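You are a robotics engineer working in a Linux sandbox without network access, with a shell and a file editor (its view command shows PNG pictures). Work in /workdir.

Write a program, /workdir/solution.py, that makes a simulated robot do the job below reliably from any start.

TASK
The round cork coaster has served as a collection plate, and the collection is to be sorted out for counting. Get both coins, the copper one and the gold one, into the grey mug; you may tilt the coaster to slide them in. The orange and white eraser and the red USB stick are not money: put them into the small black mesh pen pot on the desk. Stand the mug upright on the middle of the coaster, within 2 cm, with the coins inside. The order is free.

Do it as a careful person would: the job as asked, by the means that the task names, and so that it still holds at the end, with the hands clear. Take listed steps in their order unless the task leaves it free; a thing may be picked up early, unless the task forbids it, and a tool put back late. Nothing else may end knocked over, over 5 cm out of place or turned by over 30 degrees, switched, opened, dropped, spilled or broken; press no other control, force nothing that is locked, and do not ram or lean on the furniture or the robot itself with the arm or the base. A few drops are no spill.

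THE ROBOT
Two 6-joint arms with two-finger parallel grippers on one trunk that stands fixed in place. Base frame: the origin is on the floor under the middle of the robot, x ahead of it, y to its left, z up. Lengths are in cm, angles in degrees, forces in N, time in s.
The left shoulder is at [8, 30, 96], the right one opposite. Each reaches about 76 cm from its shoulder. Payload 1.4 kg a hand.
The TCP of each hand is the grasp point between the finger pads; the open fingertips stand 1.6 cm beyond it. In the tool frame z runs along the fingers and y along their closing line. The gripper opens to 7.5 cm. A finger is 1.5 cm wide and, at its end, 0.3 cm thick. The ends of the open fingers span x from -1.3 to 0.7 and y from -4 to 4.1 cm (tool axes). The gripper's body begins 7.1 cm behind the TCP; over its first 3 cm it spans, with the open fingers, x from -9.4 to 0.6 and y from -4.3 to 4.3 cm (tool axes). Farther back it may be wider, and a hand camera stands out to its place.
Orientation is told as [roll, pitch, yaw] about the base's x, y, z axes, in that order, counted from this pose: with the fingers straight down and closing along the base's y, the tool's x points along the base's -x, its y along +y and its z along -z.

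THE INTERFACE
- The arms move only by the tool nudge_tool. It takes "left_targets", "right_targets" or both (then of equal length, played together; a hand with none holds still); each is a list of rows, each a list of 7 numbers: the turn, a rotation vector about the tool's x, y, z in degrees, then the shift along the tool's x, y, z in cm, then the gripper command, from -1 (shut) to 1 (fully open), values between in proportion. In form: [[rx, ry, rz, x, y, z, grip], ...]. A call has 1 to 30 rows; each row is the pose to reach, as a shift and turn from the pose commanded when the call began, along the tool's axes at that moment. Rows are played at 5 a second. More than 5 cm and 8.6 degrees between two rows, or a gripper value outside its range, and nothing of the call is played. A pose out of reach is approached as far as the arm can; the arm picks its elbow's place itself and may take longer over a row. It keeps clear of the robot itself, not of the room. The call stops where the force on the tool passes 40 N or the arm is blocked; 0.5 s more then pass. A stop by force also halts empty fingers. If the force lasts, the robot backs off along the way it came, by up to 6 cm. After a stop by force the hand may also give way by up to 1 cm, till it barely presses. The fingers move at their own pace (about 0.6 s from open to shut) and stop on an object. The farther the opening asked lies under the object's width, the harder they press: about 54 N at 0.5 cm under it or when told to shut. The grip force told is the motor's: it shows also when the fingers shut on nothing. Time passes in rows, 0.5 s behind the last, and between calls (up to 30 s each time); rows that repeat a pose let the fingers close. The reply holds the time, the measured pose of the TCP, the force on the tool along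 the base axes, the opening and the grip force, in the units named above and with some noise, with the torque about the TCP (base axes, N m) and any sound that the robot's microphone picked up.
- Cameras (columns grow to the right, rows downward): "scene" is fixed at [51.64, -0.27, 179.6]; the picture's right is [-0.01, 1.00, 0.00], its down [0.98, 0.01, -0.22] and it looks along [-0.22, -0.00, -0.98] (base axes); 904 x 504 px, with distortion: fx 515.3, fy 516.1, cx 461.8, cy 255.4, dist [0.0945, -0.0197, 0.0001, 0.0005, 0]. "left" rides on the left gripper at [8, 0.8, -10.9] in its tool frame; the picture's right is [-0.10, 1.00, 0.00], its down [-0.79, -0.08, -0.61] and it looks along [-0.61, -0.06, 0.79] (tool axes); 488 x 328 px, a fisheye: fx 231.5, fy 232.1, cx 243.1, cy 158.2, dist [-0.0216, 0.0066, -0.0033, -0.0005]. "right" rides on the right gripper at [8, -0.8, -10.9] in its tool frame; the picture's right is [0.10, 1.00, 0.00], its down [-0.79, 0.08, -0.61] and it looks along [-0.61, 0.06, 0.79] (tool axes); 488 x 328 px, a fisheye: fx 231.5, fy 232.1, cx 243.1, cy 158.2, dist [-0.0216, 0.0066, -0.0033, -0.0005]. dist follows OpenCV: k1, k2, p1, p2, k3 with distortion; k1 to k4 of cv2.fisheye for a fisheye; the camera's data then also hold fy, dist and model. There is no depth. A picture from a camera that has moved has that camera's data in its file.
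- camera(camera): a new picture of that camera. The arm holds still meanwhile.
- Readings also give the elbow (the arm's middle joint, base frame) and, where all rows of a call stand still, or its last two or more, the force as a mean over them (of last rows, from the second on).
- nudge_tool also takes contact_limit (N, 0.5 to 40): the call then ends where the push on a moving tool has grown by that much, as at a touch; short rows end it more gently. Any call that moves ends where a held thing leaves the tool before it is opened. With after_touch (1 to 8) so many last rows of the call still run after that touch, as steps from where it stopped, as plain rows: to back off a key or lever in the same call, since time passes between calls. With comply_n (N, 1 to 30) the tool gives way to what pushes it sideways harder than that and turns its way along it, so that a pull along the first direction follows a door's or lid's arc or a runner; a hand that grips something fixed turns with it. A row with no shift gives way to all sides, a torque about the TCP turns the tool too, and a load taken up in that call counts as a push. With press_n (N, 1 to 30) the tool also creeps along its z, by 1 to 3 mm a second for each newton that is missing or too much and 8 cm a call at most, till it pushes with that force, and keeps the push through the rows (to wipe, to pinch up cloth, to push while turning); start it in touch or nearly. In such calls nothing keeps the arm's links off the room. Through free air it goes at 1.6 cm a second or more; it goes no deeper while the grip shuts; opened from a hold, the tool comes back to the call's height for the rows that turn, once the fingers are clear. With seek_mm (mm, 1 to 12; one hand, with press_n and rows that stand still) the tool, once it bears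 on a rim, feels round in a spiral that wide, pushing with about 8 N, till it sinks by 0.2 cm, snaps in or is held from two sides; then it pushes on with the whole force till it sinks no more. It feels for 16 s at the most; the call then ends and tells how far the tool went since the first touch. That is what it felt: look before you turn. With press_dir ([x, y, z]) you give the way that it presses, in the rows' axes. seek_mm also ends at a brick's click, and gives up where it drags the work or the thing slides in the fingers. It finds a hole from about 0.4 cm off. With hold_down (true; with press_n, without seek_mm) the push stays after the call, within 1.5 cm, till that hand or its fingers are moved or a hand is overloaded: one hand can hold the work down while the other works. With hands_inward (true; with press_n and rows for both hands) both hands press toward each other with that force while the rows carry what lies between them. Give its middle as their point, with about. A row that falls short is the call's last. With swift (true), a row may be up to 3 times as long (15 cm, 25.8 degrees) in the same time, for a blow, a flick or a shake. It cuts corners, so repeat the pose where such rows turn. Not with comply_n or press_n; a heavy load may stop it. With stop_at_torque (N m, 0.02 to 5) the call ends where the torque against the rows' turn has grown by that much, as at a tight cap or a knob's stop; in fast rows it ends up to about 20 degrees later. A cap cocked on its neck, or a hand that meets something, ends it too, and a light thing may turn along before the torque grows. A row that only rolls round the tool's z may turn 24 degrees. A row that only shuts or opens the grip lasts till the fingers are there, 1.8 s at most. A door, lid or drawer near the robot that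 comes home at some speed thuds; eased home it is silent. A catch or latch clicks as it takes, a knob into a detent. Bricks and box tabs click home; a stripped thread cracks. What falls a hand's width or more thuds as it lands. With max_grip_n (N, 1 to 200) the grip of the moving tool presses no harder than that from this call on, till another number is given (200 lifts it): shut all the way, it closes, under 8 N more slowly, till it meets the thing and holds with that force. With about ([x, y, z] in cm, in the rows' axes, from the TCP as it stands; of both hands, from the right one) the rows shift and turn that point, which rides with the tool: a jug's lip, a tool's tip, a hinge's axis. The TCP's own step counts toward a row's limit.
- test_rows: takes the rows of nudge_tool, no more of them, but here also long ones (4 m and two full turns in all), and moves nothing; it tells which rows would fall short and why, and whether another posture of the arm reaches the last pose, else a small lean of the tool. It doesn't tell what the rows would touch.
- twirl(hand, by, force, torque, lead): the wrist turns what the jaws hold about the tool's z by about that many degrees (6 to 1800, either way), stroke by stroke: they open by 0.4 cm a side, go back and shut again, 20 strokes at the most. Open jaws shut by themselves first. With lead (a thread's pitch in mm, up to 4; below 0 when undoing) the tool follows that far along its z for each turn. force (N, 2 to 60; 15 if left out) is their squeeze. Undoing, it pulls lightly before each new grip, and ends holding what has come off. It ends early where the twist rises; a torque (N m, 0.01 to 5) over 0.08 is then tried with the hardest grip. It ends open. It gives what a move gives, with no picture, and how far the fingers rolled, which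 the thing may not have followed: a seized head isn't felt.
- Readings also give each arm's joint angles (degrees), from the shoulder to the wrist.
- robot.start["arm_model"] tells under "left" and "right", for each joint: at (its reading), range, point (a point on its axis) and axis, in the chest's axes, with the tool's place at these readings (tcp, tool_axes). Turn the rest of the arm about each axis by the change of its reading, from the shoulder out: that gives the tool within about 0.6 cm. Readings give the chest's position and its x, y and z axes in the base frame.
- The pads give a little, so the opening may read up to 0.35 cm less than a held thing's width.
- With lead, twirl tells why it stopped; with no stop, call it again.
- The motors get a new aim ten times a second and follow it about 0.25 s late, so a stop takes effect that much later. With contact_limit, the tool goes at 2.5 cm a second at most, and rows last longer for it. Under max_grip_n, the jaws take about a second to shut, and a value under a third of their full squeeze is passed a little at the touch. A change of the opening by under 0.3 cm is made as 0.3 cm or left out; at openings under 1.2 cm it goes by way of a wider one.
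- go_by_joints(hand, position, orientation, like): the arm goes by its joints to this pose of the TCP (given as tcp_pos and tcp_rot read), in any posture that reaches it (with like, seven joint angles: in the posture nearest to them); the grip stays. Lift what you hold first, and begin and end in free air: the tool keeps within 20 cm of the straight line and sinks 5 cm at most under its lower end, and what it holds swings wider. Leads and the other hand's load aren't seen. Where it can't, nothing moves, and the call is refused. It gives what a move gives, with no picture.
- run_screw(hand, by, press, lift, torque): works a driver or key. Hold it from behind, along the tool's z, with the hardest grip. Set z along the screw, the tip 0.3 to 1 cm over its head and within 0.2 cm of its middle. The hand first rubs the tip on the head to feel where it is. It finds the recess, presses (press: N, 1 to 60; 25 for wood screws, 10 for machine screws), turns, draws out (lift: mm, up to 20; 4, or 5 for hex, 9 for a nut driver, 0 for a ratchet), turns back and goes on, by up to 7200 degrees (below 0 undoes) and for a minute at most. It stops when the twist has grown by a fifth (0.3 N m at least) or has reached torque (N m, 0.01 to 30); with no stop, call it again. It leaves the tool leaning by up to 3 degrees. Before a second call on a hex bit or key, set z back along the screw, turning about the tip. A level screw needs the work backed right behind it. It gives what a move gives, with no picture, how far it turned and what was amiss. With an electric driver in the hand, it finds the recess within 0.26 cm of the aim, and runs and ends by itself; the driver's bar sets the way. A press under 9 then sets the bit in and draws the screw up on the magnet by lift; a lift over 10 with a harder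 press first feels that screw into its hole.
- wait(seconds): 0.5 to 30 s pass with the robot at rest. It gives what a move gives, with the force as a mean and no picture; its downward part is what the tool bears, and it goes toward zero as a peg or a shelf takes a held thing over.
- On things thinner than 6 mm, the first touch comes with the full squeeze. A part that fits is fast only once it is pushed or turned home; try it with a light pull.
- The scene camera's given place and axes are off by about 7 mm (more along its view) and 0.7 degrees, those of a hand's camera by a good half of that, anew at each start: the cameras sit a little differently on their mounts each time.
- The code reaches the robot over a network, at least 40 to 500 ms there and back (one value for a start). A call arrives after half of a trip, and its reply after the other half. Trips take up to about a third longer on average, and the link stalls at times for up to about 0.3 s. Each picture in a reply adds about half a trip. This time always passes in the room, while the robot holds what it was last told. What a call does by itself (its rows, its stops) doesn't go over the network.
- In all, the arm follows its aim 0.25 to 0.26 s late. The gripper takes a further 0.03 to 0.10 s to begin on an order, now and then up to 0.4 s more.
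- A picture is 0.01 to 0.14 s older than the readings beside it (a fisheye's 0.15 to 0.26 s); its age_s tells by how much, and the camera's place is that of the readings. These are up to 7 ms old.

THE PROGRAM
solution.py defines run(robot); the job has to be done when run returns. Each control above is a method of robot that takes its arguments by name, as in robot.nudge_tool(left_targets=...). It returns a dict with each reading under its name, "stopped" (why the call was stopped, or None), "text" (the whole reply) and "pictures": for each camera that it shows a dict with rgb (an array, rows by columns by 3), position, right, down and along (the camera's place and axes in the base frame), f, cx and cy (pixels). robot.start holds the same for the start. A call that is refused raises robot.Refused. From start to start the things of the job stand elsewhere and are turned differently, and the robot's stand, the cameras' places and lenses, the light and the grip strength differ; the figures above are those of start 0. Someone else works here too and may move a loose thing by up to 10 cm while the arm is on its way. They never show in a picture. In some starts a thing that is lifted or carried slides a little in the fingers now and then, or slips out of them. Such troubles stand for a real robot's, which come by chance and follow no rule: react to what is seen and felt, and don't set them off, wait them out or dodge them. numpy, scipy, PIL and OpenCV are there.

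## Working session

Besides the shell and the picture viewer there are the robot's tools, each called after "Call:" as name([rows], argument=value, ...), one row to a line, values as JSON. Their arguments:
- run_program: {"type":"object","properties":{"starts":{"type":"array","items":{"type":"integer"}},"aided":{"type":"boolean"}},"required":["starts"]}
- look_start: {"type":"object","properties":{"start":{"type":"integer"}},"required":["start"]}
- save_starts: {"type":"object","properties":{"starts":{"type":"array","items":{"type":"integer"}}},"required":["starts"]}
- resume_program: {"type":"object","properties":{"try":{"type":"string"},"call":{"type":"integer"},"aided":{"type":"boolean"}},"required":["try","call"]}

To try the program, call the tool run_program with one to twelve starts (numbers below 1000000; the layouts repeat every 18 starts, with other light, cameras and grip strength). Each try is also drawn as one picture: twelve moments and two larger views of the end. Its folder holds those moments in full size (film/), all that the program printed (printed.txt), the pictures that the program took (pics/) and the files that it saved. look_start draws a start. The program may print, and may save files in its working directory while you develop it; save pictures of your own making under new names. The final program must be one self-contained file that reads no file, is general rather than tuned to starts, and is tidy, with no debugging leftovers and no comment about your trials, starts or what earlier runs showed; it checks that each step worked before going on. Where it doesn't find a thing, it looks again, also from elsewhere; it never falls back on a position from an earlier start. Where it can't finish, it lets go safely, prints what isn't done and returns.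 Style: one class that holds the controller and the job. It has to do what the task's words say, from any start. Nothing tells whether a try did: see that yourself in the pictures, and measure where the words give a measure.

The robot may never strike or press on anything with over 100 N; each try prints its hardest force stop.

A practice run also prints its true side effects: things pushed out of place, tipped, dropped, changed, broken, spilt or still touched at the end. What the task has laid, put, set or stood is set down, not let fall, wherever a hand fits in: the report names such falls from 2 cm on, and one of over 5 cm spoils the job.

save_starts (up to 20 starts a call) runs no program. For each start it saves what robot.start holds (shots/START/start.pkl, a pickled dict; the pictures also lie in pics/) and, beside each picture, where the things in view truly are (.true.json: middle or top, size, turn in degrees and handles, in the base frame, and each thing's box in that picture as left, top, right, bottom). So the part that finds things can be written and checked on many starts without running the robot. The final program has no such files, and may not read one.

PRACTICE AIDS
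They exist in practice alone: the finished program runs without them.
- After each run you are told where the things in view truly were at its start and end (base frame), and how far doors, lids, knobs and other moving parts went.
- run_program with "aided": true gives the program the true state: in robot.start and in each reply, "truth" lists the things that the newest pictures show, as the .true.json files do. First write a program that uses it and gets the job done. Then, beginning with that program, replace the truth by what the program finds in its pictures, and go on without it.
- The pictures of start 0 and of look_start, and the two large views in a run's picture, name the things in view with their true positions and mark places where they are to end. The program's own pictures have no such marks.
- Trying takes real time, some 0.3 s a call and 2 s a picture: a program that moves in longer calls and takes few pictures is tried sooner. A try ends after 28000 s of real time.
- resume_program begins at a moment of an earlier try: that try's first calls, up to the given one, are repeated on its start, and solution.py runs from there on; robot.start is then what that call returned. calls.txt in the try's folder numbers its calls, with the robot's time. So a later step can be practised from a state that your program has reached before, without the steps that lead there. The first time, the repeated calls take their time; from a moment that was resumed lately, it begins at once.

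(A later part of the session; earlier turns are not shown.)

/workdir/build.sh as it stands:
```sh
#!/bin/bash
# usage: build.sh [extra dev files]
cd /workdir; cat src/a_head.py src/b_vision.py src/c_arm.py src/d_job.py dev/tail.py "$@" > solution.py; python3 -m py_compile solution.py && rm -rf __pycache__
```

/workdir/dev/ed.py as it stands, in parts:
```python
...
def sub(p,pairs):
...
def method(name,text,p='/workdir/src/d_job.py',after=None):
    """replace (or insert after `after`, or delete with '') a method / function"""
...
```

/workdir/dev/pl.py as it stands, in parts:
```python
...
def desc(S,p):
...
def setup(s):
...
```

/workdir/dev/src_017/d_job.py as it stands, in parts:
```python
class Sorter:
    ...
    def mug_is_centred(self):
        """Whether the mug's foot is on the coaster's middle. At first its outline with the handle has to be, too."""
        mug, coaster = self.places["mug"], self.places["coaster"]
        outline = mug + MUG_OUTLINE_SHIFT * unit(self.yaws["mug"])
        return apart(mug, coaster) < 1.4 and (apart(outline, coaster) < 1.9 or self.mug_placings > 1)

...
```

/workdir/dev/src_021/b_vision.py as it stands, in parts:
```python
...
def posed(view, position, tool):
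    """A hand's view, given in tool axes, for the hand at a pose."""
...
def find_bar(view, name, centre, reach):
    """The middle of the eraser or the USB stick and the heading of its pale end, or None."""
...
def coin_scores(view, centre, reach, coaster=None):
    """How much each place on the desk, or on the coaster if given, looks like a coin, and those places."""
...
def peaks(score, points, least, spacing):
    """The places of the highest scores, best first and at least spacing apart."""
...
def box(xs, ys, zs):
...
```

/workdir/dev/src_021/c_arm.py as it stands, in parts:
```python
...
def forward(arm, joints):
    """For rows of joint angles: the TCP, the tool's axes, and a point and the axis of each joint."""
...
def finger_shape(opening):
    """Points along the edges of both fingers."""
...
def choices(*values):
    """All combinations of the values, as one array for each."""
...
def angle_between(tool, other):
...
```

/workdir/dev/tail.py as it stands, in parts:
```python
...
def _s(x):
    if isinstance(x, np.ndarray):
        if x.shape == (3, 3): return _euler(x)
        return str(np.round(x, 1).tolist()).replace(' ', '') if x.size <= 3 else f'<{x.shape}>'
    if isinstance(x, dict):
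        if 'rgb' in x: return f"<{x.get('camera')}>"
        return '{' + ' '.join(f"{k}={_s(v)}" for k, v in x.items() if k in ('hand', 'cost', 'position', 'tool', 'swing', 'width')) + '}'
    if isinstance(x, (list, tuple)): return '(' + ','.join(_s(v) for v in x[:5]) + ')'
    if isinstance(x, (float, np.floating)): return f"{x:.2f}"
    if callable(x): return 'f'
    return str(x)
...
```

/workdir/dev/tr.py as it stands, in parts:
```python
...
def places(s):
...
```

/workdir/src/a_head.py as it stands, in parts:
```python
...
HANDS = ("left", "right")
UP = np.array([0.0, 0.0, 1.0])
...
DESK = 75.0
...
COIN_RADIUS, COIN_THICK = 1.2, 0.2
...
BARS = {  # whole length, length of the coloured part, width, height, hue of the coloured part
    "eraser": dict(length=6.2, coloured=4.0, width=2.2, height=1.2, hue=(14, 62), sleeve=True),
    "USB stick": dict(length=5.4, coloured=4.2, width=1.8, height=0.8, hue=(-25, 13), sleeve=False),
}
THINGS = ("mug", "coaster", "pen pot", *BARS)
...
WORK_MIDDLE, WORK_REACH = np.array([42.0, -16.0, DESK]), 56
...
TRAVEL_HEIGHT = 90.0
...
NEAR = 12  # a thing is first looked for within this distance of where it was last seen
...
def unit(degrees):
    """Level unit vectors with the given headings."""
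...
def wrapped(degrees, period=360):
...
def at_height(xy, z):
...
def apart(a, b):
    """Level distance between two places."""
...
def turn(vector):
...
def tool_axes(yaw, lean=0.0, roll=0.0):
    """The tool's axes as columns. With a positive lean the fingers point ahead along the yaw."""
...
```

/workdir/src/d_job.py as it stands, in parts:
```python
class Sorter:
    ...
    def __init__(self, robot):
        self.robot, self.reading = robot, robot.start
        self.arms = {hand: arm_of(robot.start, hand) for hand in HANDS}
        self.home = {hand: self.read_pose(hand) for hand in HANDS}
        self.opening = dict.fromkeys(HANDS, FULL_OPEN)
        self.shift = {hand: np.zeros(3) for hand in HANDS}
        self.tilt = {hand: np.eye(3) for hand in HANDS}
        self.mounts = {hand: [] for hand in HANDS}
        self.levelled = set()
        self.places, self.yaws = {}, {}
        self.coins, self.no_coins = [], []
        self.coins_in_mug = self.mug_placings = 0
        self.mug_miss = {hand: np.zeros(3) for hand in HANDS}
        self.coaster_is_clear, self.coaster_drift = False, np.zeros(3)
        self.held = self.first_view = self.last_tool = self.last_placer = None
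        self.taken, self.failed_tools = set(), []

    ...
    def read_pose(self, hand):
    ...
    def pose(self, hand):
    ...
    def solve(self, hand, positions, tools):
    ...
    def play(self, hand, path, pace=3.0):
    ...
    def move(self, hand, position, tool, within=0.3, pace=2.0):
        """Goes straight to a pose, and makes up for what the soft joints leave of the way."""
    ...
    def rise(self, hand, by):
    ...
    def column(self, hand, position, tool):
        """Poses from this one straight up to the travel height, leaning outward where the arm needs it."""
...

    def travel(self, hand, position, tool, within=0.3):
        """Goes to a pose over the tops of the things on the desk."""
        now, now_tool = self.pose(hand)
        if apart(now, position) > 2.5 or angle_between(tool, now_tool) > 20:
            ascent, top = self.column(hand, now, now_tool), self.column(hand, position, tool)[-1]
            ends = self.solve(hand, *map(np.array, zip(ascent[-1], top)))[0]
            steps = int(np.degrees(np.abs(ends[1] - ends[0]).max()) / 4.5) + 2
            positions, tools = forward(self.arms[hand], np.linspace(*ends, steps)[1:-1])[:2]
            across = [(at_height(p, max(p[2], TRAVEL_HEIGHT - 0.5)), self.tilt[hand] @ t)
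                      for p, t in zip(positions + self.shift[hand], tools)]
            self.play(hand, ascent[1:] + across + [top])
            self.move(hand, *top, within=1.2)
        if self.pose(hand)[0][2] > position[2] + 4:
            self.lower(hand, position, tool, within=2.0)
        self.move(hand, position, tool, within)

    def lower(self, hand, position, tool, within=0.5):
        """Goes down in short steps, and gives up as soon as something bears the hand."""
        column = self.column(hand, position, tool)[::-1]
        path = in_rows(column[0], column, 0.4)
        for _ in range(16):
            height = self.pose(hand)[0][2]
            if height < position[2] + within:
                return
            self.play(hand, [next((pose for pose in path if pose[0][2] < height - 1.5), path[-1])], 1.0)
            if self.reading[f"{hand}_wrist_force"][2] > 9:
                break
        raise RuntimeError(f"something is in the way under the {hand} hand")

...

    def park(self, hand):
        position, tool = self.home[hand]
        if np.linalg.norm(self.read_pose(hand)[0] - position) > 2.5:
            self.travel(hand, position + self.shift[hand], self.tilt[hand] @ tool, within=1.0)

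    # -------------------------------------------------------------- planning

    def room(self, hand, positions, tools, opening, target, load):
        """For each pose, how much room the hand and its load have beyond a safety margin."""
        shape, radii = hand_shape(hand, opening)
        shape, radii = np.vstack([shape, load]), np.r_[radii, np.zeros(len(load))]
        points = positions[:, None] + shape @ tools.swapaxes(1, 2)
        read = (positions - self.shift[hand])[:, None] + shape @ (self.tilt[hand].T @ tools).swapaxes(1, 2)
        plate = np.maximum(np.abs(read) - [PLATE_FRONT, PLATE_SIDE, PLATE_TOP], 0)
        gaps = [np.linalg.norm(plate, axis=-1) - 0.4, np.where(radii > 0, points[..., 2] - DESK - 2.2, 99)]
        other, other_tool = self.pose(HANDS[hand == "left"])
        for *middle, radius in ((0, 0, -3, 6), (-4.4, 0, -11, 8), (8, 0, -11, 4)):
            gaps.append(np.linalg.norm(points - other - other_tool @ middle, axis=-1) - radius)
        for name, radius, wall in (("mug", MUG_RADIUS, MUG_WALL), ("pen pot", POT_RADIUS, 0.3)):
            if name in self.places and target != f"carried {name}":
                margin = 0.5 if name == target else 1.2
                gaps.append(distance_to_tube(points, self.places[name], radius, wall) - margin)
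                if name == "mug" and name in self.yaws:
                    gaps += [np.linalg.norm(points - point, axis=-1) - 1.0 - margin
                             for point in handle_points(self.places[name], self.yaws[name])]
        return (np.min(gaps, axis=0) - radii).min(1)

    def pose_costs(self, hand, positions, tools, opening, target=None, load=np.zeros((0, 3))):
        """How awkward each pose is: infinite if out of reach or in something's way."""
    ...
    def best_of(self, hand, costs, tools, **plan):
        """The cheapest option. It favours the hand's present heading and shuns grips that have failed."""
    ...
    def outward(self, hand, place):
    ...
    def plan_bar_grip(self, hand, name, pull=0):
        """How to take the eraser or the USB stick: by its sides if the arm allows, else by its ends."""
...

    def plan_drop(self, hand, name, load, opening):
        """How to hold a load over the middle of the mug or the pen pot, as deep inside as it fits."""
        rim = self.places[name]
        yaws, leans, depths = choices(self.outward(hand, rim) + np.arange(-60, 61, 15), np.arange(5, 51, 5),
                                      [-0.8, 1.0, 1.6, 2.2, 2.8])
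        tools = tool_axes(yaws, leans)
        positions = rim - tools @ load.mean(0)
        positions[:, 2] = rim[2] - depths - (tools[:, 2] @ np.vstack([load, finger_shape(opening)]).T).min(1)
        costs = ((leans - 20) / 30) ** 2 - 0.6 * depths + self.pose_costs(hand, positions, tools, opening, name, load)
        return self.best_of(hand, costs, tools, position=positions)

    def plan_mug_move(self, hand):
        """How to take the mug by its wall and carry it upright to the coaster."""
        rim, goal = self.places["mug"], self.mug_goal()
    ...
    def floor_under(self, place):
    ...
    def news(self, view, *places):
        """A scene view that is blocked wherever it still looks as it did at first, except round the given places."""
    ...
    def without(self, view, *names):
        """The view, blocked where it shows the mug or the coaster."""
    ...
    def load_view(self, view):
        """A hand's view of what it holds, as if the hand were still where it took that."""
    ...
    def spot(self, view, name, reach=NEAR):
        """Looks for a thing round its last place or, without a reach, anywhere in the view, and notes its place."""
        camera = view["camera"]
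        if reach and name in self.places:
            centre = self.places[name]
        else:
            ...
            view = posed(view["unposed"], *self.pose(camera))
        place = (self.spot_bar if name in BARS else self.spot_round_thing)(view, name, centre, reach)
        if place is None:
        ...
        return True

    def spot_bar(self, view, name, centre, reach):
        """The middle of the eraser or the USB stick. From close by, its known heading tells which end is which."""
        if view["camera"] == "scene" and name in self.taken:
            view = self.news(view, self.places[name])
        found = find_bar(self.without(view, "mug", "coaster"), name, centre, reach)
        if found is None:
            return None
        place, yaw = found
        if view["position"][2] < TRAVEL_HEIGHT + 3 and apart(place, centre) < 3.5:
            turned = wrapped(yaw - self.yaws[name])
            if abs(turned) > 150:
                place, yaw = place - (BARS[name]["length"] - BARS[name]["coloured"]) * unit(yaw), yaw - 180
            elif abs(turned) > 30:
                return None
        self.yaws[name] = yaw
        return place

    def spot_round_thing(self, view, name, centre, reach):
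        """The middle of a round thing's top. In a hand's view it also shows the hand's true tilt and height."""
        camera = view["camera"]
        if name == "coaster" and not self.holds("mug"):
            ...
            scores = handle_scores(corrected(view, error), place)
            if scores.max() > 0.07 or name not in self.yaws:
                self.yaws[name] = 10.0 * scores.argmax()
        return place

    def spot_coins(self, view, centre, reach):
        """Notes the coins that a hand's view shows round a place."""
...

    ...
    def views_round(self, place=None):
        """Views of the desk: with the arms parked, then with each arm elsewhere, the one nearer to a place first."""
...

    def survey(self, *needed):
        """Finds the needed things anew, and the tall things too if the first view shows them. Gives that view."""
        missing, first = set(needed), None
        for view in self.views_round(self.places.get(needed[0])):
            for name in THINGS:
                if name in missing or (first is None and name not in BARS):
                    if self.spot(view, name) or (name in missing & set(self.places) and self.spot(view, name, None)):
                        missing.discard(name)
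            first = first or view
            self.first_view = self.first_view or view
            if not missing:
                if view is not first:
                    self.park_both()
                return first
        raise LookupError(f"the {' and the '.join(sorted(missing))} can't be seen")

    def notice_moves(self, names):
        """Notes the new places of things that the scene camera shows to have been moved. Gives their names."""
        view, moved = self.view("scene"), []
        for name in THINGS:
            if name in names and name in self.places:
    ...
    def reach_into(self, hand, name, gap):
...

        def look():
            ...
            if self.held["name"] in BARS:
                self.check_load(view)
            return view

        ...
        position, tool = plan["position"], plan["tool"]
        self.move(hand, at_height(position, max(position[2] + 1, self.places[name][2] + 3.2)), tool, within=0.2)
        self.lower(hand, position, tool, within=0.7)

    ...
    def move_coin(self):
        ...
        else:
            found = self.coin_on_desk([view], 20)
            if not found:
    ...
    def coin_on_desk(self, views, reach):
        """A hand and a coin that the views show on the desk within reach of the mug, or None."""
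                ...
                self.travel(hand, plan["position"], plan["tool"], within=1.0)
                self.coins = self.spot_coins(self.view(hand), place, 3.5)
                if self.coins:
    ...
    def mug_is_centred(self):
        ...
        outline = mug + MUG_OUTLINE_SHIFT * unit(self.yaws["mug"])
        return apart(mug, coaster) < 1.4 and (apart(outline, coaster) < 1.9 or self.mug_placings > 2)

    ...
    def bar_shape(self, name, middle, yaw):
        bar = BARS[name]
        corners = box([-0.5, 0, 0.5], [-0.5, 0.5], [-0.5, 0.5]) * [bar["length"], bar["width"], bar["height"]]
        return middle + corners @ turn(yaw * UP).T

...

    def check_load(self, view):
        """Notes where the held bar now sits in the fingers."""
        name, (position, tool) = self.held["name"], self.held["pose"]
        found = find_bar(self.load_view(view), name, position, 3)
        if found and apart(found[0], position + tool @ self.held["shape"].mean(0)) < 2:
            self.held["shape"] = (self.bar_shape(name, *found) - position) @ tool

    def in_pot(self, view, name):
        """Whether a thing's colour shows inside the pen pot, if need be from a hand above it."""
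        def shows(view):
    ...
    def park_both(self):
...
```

```bash
cd /workdir && cp -r src dev/src_024 && python3 - <<'E'
import sys; sys.path.insert(0,'dev')
from ed import *
sub(J,[("""        self.tilt = {hand: np.eye(3) for hand in HANDS}
""","""        self.shifts_seen = {hand: [] for hand in HANDS}
        self.tilt = {hand: np.eye(3) for hand in HANDS}
""")])
method('travel','''
    def travel(self, hand, position, tool, within=0.3):
        """Goes to a pose over the tops of the things on the desk."""
        now, now_tool = self.pose(hand)
        if apart(now, position) > 2.5 or angle_between(tool, now_tool) > 20:
            for _ in range(3):
                if self.pose(hand)[0][2] < TRAVEL_HEIGHT - 3:
                    self.play(hand, self.column(hand, *self.pose(hand))[1:])
            ascent, top = self.column(hand, *self.pose(hand)), self.column(hand, position, tool)[-1]
            ends = self.solve(hand, *map(np.array, zip(ascent[-1], top)))[0]
            steps = int(np.degrees(np.abs(ends[1] - ends[0]).max()) / 4.5) + 2
            positions, tools = forward(self.arms[hand], np.linspace(*ends, steps)[1:-1])[:2]
            across = [(at_height(p, max(p[2], TRAVEL_HEIGHT - 0.5)), self.tilt[hand] @ t)
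                      for p, t in zip(positions + self.shift[hand], tools)]
            self.play(hand, ascent[1:] + across + [top])
            self.move(hand, *top, within=1.2)
        if self.pose(hand)[0][2] > position[2] + 4:
            self.lower(hand, position, tool, within=2.0)
        self.move(hand, position, tool, within)
''')
sub(J,[('''        """Goes down in short steps, and gives up as soon as something bears the hand."""''',
        '''        """Goes down in short steps, and draws back as soon as something bears the hand."""'''),
("""[2] > 9:
                break
        raise""","""[2] > 4.8:
                break
        self.rise(hand, 2.5)
        raise""")])
method('park','''
    def park(self, hand):
        """Takes the hand home. Its shift goes back to the usual one, since a nudged thing may have misled it."""
        if self.shifts_seen[hand]:
            self.shift[hand][:2] = np.median(self.shifts_seen[hand], axis=0)
        position, tool = self.home[hand]
        if np.linalg.norm(self.read_pose(hand)[0] - position) > 2.5:
            self.travel(hand, position + self.shift[hand], self.tilt[hand] @ tool, within=1.0)
''')
sub(J,[('''margin = 0.5 if name == target else 1.2''','''margin = 0.5 if name == target == "mug" else 1.2''')])
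method('plan_drop','''
    def plan_drop(self, hand, name, load, opening):
        """How to hold a load over the mug or the pen pot, with its lower end as deep inside as it safely goes."""
        rim = self.places[name]
        yaws, leans, depths, leads = choices(self.outward(hand, rim) + np.arange(-60, 61, 15), np.arange(5, 51, 5),
                                             np.arange(-1.2, 3, 0.8), [-0.9, 0, 0.9] if name == "pen pot" else [0])
        tools = tool_axes(yaws, leans)
        positions = rim - tools @ load.mean(0) + leads[:, None] * unit(yaws)
        positions[:, 2] = rim[2] - depths - (tools[:, 2] @ np.vstack([load, finger_shape(opening)]).T).min(1)
        costs = ((leans - 20) / 30) ** 2 - 0.6 * depths + 0.2 * np.abs(leads)
        costs += self.pose_costs(hand, positions, tools, opening, name, load)
        return self.best_of(hand, costs, tools, position=positions, depth=depths)
''')
sub(J,[("""        self.move(hand, at_height(position, max(position[2] + 1, self.places[name][2] + 3.2)), tool, within=0.2)
""","""        self.move(hand, position + max(plan["depth"] + 1.6, 1) * UP, tool, within=0.2)
""")])
method('spot','''
    def spot(self, view, name, reach=NEAR, afresh=False):
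        """Looks for a thing round its last place or, without a reach, anywhere in the view, and notes its place.

        If a hand sees it a little off that place, it is the hand that stands off, unless the place is taken afresh.
        """
        camera = view["camera"]
        if reach and name in self.places:
            centre = self.places[name]
        else:
            centre, reach = (WORK_MIDDLE, WORK_REACH) if camera == "scene" else (self.pose(camera)[0], 16)
        if camera in HANDS:
            view = posed(view["unposed"], *self.pose(camera))
        place = (self.spot_bar if name in BARS else self.spot_round_thing)(view, name, centre, reach)
        if place is None:
            return False
        if camera in HANDS and name in self.places and not afresh:
            shift = (self.shift[camera] + self.places[name] - place)[:2]
            if apart(self.places[name], place) < 3.5 and np.hypot(*shift) < 6:
                self.shift[camera][:2] = shift
                self.shifts_seen[camera].append(shift)
                return True
        self.places[name] = place
        return True
''')
method('spot_bar','''
    def spot_bar(self, view, name, centre, reach):
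        """The middle of the eraser or the USB stick."""
        if view["camera"] == "scene" and name in self.taken:
            view = self.news(view, self.places[name])
        found = find_bar(self.without(view, "mug", "coaster"), name, centre, reach)
        if found and view["position"][2] < TRAVEL_HEIGHT + 3 and apart(found[0], centre) < 3.5:
            found = self.right_way_round(name, *found)
        if found is None:
            return None
        place, self.yaws[name] = found
        return place

    def right_way_round(self, name, place, yaw):
        """From close by, a bar's known heading has to tell which end is which. None if it lies another way."""
        turned = abs(wrapped(yaw - self.yaws[name]))
        if turned > 150:
            return place - (BARS[name]["length"] - BARS[name]["coloured"]) * unit(yaw), yaw - 180
        return (place, yaw) if turned <= 30 else None
''')
method('check_load','''
    def check_load(self, view):
        """Notes where the held bar now sits in the fingers."""
        name, (position, tool) = self.held["name"], self.held["pose"]
        found = find_bar(self.load_view(view), name, position, 3)
        found = found and self.right_way_round(name, *found)
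        if found and apart(found[0], position + tool @ self.held["shape"].mean(0)) < 2:
            self.held["shape"] = (self.bar_shape(name, *found) - position) @ tool
''')
sub(J,[("""            if scores.max() > 0.07 or name not in self.yaws:
                self.yaws[name] = 10.0 * scores.argmax()
""","""            ways = np.arange(0.0, 360, 10)
            if name in self.yaws:
                scores -= 0.12 * (np.abs(wrapped(ways - self.yaws[name])) > 35)
            if scores.max() > 0.07 or name not in self.yaws:
                self.yaws[name] = ways[scores.argmax()]
""")])
method('spot_coins','''
    def spot_coins(self, view, centre, reach, least=0.28):
        """The coins that a hand's view shows round a place."""
        view = posed(view["unposed"], *self.pose(view["camera"]))
        on_coaster = self.floor_under(centre) > DESK
        score, points = coin_scores(view, centre, reach, self.places["coaster"] if on_coaster else None)
        score[np.linalg.norm((points - centre)[..., :2], axis=-1) > reach] = 0
        return peaks(score, points, least, 1.6 * COIN_RADIUS)
''')
sub(J,[("self.spot_coins(self.view(hand), place, 3.5)","self.spot_coins(self.view(hand), place, 3.5, least=0.5)"),
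 ("self.coin_on_desk([view], 20)","self.coin_on_desk([view], 12)"),
 ("self.mug_placings > 2)","self.mug_placings > 1)")])
method('survey','''
    def survey(self, *needed):
        """Finds the needed things anew, and the tall things too if the first view shows them. Gives that view."""
        missing, first = set(needed), None
        for view in self.views_round(self.places.get(needed[0])):
            if view["camera"] in HANDS and "mug" in set(needed) - missing:
                self.spot(view, "mug", 4)  # ties the hand's view to the one that showed the mug
            for name in THINGS:
                if name in missing or (first is None and name not in BARS):
                    anywhere = name in missing and name in self.places
                    if self.spot(view, name, NEAR, True) or (anywhere and self.spot(view, name, None, True)):
                        missing.discard(name)
            first = first or view
            self.first_view = self.first_view or view
            if not missing:
                if view is not first:
                    self.park_both()
                return first
        raise LookupError(f"the {' and the '.join(sorted(missing))} can't be seen")
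''')
sub('dev/tail.py',[("'swing', 'width')","'swing', 'width', 'depth')")])
E
grep -n "margin\|cost\"\] > 9" src/d_job.py; cat dev/pl.py | head -50
```

```text
193:        """For each pose, how much room the hand and its load have beyond a safety margin."""
205:                margin = 0.5 if name == target == "mug" else 1.2
206:                gaps.append(distance_to_tube(points, self.places[name], radius, wall) - margin)
208:                    gaps += [np.linalg.norm(points - point, axis=-1) - 1.0 - margin
713:                if apart(place, self.places["mug"]) > reach or all(self.plan_pinch(h, place)["cost"] > 9 for h in HANDS):
import sys,pickle,time; sys.path.insert(0,'/workdir/dev')
import tr
exec(''.join(open(f'/workdir/src/{f}.py').read() for f in('a_head','b_vision','c_arm','d_job')))
class Fake:
    def __init__(s,st): s.start=st
    def camera(s,camera): return s.start
    def wait(s,seconds): return s.start
def desc(S,p):
    if np.isinf(p['cost']): return '-'
    e=Rotation.from_matrix(p['tool']@np.diag([-1.,1,-1])).as_euler('xyz',degrees=True)
    return f"{p['cost']:.1f}(y{wrapped(e[2]-S.outward(p['hand'],p['position'])):.0f} l{-e[1]:.0f}"+(f" r{e[0]:.0f}" if abs(e[0])>1 else '')+(' END' if p.get('width',0)>3 else '')+(f" s{p['swing']:.0f}" if 'swing' in p else '')+')'
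def setup(s):
    S=Sorter(Fake(pickle.load(open(f'/workdir/shots/{s}/start.pkl','rb')))); P=tr.places(s)
    S.places={'coaster':at_height(P['coaster'],75.6),'mug':at_height(P['mug'],84.5),'pen pot':at_height(P['pot'],84.8),'eraser':at_height(P['eraser'],75.6),'USB stick':at_height(P['stick'],75.4)}
    S.yaws={'mug':P['handle'],'eraser':P['eraser_yaw'],'USB stick':P['stick_yaw']+4}; S.coins=[at_height(c,75.7) for c in P['coins']]
    return S
if __name__=='__main__':
  for s in range(18):
    t0=time.time(); S=setup(s); S.levelled=set(HANDS); cs=S.coins; h=S.coin_hand(S.places['coaster']); S.coins=cs
    o=[h[0],'coins']+[desc(S,S.plan_pinch(h,c)) for c in S.coins]; p=S.plan_drop(h,'mug',COIN_IN_HAND,3.0); o+=['in',desc(S,p),'%.1f'%p['position'][2]]
    o+=['mug']+[desc(S,S.plan_mug_move(h)) for h in HANDS]
    S.places['mug']=S.places['coaster']+9.5*UP
    for n in BARS: o+=[n[:3]]+[desc(S,S.plan_bar_grip(h,n)) for h in HANDS[n!='eraser':]]
    p=S.plan_drop('right','pen pot',box([-2.7,2.7],[-.9,.9],[1.1]),2.7); o+=['pot',desc(S,p),'%.1f'%p['position'][2]]
    print(s,*o)
  print(time.time()-t0)
```

```bash
cd /workdir && sed -i 's/scores -= 0.12 \* (np.abs/scores -= 0.08 * (np.abs/' src/d_job.py && cat > dev/pl2.py <<'E'
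import sys; sys.path.insert(0,'/workdir/dev')
exec(open('/workdir/dev/pl.py').read().split("if __name__")[0])
for s in range(18):
    S=setup(s); S.places['mug']=S.places['coaster']+9.5*UP; o=[]
    for n in BARS:
        g=min((S.plan_bar_grip(h,n) for h in ['right']),key=lambda p:p['cost'])
        shape=(S.bar_shape(n,S.places[n],S.yaws[n])-g['position'])@g['tool']
        t0=time.time(); p=S.plan_drop('right','pen pot',shape,g['width']+.9)
        c=p['position']+p['tool']@shape.mean(0)-S.places['pen pot']
        room=S.room('right',p['position'][None],p['tool'][None],g['width']+.9,'pen pot',shape)[0]
        o+=[n[:3],desc(S,g),'->',desc(S,p),'d%.1f off%.1f room%.1f |'%(p['depth'],np.hypot(*c[:2]),room)]
    print(s,*o,'%.2f'%(time.time()-t0))
E
python3 dev/pl2.py
```

```text
0 era 0.8(y8 l20) -> 1.4(y0 l45) d1.2 off0.9 room0.1 | USB 0.3(y37 l12) -> 1.0(y0 l45) d1.2 off0.9 room0.6 | 0.19
1 era 1.5(y21 l32) -> 1.6(y0 l20) d-0.4 off0.9 room0.3 | USB 0.4(y35 l12) -> 1.1(y0 l45) d1.2 off0.9 room0.6 | 0.20
2 era 1.0(y-39 l24 r6) -> 1.3(y-15 l40) d0.4 off0.9 room0.1 | USB 0.1(y-16 l12) -> 0.7(y-15 l45) d1.2 off0.9 room0.6 | 0.19
3 era 0.4(y11 l12) -> 1.0(y0 l45) d2.0 off0.9 room0.2 | USB 0.3(y47 l12) -> 1.2(y0 l45) d1.2 off0.9 room0.6 | 0.19
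4 era 2.0(y-54 l36 r6) -> 1.2(y-15 l20) d0.4 off0.9 room0.1 | USB 0.4(y29 l16) -> 1.2(y-15 l40) d0.4 off0.9 room0.6 | 0.19
5 era 0.6(y-38 l24) -> 1.8(y-15 l40) d0.4 off0.9 room0.1 | USB 0.3(y37 l12) -> 1.2(y-15 l45) d1.2 off0.9 room0.6 | 0.19
6 era 0.8(y36 l20) -> 1.5(y-15 l45) d1.2 off0.9 room0.1 | USB 0.3(y37 l12) -> 1.1(y-15 l45) d1.2 off0.9 room0.6 | 0.18
7 era 0.5(y-21 l20) -> 1.4(y0 l45) d1.2 off0.9 room0.1 | USB 0.3(y47 l12) -> 1.0(y0 l45) d1.2 off0.9 room0.6 | 0.19
8 era 1.2(y23 l28) -> 1.9(y0 l45) d0.4 off0.9 room0.2 | USB 0.3(y43 l12) -> 1.2(y0 l45) d1.2 off0.9 room0.6 | 0.18
9 era 0.8(y-46 l8 r-6) -> 0.3(y45 l40) d2.0 off0.9 room0.1 | USB 0.5(y63 l32) -> 0.7(y46 l5) d1.2 off0.9 room0.1 | 0.19
10 era 2.3(y-71 l32 r12) -> 0.9(y-15 l15) d0.4 off0.9 room0.1 | USB 1.0(y30 l24 r-6) -> 1.4(y-15 l45) d0.4 off0.9 room0.4 | 0.20
11 era 1.1(y-56 l32) -> 1.6(y-15 l20) d-0.4 off0.9 room0.3 | USB 0.3(y31 l12) -> 1.1(y-15 l45) d1.2 off0.9 room0.6 | 0.18
12 era 1.0(y71 l4 r-6) -> 0.7(y-15 l45) d2.8 off0.9 room0.1 | USB 0.3(y31 l12) -> 1.3(y-15 l45) d1.2 off0.9 room0.6 | 0.19
13 era 1.6(y70 l16 r-6) -> 1.5(y-15 l50) d2.0 off0.9 room0.1 | USB 0.3(y37 l12) -> 1.3(y-15 l45) d1.2 off0.9 room0.6 | 0.19
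14 era 2.2(y-82 l24 r12) -> 1.9(y-0 l40) d0.4 off0.9 room0.1 | USB 0.3(y43 l12) -> 1.3(y0 l45) d1.2 off0.9 room0.6 | 0.19
15 era 0.9(y64 l8 r-6) -> 0.4(y0 l40) d2.0 off0.9 room0.1 | USB 0.3(y41 l12) -> 0.8(y0 l45) d1.2 off0.9 room0.6 | 0.18
16 era 1.0(y-78 l24 r6) -> 1.5(y-15 l40) d0.4 off0.9 room0.1 | USB 0.3(y41 l12) -> 1.0(y-15 l45) d1.2 off0.9 room0.6 | 0.20
17 era 1.9(y-61 l36 r6) -> 1.8(y-0 l25) d-0.4 off0.9 room0.2 | USB 0.3(y43 l12) -> 1.3(y-15 l45) d1.2 off0.9 room0.6 | 0.20
```

```bash
cd /workdir && python3 - <<'E'
import sys; sys.path.insert(0,'dev')
from ed import *
sub(J,[("((leans - 20) / 30) ** 2 - 0.6 * depths + 0.2 * np.abs(leads)","((leans - 20) / 30) ** 2 - 0.3 * depths - 0.4 * np.minimum(depths, 0.4) + 0.2 * np.abs(leads)"),
("""        corners = box([-0.5, 0, 0.5], [-0.5, 0.5], [-0.5, 0.5]) * [bar["length"], bar["width"], bar["height"]]
        return middle + corners @ turn(yaw * UP).T""","""        edges = box(np.linspace(-0.5, 0.5, 7), [-0.5, 0.5], [-0.5, 0.5]) * [bar["length"], bar["width"], bar["height"]]
        return middle + edges @ turn(yaw * UP).T""")])
E
python3 dev/pl2.py; python3 dev/pl.py | cut -c1-90
```

```text
0 era 0.8(y8 l20) -> 1.4(y0 l40) d0.4 off0.9 room0.2 | USB 0.3(y37 l12) -> 1.1(y0 l35) d0.4 off0.9 room0.4 | 0.19
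1 era 1.5(y21 l32) -> 1.7(y0 l20) d-0.4 off0.9 room0.3 | USB 0.4(y35 l12) -> 1.2(y0 l35) d0.4 off0.9 room0.4 | 0.19
2 era 1.0(y-39 l24 r6) -> 1.4(y-15 l15) d-0.4 off0.9 room0.1 | USB 0.1(y-16 l12) -> 0.8(y-15 l35) d0.4 off0.9 room0.4 | 0.24
3 era 0.4(y11 l12) -> 1.5(y0 l35) d0.4 off0.9 room0.2 | USB 0.3(y47 l12) -> 1.3(y0 l35) d0.4 off0.9 room0.4 | 0.22
4 era 2.0(y-54 l36 r6) -> 1.5(y-15 l25) d-0.4 off0.9 room0.3 | USB 0.4(y29 l16) -> 1.3(y-15 l40) d0.4 off0.9 room0.5 | 0.22
5 era 0.6(y-38 l24) -> 1.9(y-15 l45) d0.4 off0.9 room0.2 | USB 0.3(y37 l12) -> 1.3(y-15 l35) d0.4 off0.9 room0.4 | 0.23
6 era 0.8(y36 l20) -> 1.6(y-15 l40) d0.4 off0.9 room0.2 | USB 0.3(y37 l12) -> 1.2(y-15 l35) d0.4 off0.9 room0.4 | 0.22
7 era 0.5(y-21 l20) -> 1.5(y0 l40) d0.4 off0.9 room0.2 | USB 0.3(y47 l12) -> 1.1(y0 l35) d0.4 off0.9 room0.4 | 0.21
8 era 1.2(y23 l28) -> 2.1(y0 l45) d0.4 off0.9 room0.0 | USB 0.3(y43 l12) -> 1.3(y0 l35) d0.4 off0.9 room0.4 | 0.22
9 era 0.8(y-46 l8 r-6) -> 0.8(y45 l30) d0.4 off0.9 room0.2 | USB 0.5(y63 l32) -> 0.6(y46 l5) d0.4 off0.9 room0.6 | 0.21
10 era 2.3(y-71 l32 r12) -> 1.2(y-0 l15) d-0.4 off0.9 room0.4 | USB 1.0(y30 l24 r-6) -> 1.4(y-15 l45) d0.4 off0.9 room0.3 | 0.22
11 era 1.1(y-56 l32) -> 1.6(y-15 l20) d-0.4 off0.9 room0.3 | USB 0.3(y31 l12) -> 1.2(y-15 l35) d0.4 off0.9 room0.4 | 0.22
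12 era 1.0(y71 l4 r-6) -> 1.4(y-15 l35) d1.2 off0.9 room0.1 | USB 0.3(y31 l12) -> 1.4(y-15 l35) d0.4 off0.9 room0.4 | 0.22
13 era 1.6(y70 l16 r-6) -> 1.7(y-15 l35) d0.4 off0.9 room0.2 | USB 0.3(y37 l12) -> 1.5(y-15 l35) d0.4 off0.9 room0.4 | 0.22
14 era 2.2(y-82 l24 r12) -> 1.9(y-0 l40) d0.4 off0.9 room0.0 | USB 0.3(y43 l12) -> 1.4(y0 l35) d0.4 off0.9 room0.4 | 0.21
15 era 0.9(y64 l8 r-6) -> 0.9(y0 l30) d0.4 off0.9 room0.2 | USB 0.3(y41 l12) -> 0.9(y0 l35) d0.4 off0.9 room0.4 | 0.23
16 era 1.0(y-78 l24 r6) -> 1.7(y-15 l45) d0.4 off0.9 room0.2 | USB 0.3(y41 l12) -> 1.1(y-15 l35) d0.4 off0.9 room0.4 | 0.21
17 era 1.9(y-61 l36 r6) -> 1.9(y-0 l25) d-0.4 off0.9 room0.2 | USB 0.3(y43 l12) -> 1.4(y-15 l35) d0.4 off0.9 room0.4 | 0.24
0 l coins 0.3(y-8 l-0) 0.3(y-30 l-0) in -0.2(y45 l15) 83.6 mug 1.3(y-4 l15 s-25) 1.2(y74 l
1 l coins 0.3(y90 l-0) 0.2(y15 l-0) in -0.2(y30 l15) 83.6 mug 1.2(y-20 l15 s-25) 1.3(y58 l
2 l coins 0.0(y15 l-0) 0.4(y75 l-0) in -0.2(y30 l15) 83.6 mug 0.6(y26 l22 s0) - era 1.7(y2
3 r coins 0.3(y-8 l-0) 0.8(y8 l-0) in -0.3(y-45 l15) 83.6 mug 0.9(y42 l15 s0) 0.9(y-34 l15
4 l coins 0.0(y38 l-0) 0.0(y38 l-0) in -0.2(y30 l15) 83.6 mug 0.6(y26 l15 s0) 1.3(y58 l22 
5 l coins 0.0(y38 l-0) 0.3(y105 l-0) in -0.2(y45 l15) 83.6 mug 0.7(y42 l15 s-25) 1.0(y42 l
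6 l coins 0.3(y-45 l-0) 0.3(y-15 l-0) in -0.3(y45 l15) 83.6 mug 1.3(y-5 l15 s-25) 1.5(y42 
7 l coins 0.4(y-45 l-0) 0.6(y-45 l-0) in -0.3(y45 l15) 83.6 mug 0.7(y26 l15 s-25) 1.0(y42 
8 r coins 0.3(y-22 l-0) 0.8(y-8 l-0) in -0.2(y-30 l15) 83.6 mug 0.9(y43 l22 s0) 0.7(y-34 l
9 r coins 1.4(y15 l-0) 0.3(y-8 l-0) in -0.3(y0 l15) 83.6 mug - 0.9(y-7 l15 s0) era - 0.8(y
10 l coins 0.3(y0 l-0) 0.0(y30 l-0) in -0.2(y45 l15) 83.6 mug 0.8(y26 l15 s-25) 1.1(y58 l2
11 l coins 0.3(y75 l-0) 0.3(y-45 l-0) in -0.3(y30 l15) 83.6 mug 1.4(y-21 l15 s-25) 1.9(y58
12 l coins 0.4(y-52 l-0) 0.3(y-30 l-0) in -0.1(y30 l15) 83.6 mug 0.7(y42 l22 s0) 1.1(y58 l
13 l coins 0.2(y30 l-0) 0.9(y-8 l-0) in -0.2(y45 l15) 83.6 mug 0.9(y42 l15 s-25) 1.0(y74 l
14 l coins 0.5(y-45 l-0) - in -0.2(y45 l15) 83.6 mug 1.1(y-5 l15 s-25) 1.2(y-34 l15 s0) er
15 r coins 0.3(y-105 l-0) 0.3(y-82 l-0) in -0.2(y-45 l15) 83.6 mug 0.7(y26 l22 s-25) 0.9(y
16 l coins 0.3(y105 l-0) 0.3(y-8 l-0) in -0.2(y45 l15) 83.6 mug 0.9(y-5 l15 s0) 1.0(y74 l2
17 l coins 0.0(y22 l-0) 0.0(y30 l-0) in -0.2(y45 l15) 83.6 mug 0.6(y42 l15 s0) 1.2(y58 l22
1.8591103553771973
```

```bash
cd /workdir && ./build.sh
```

```text
(no output)
```

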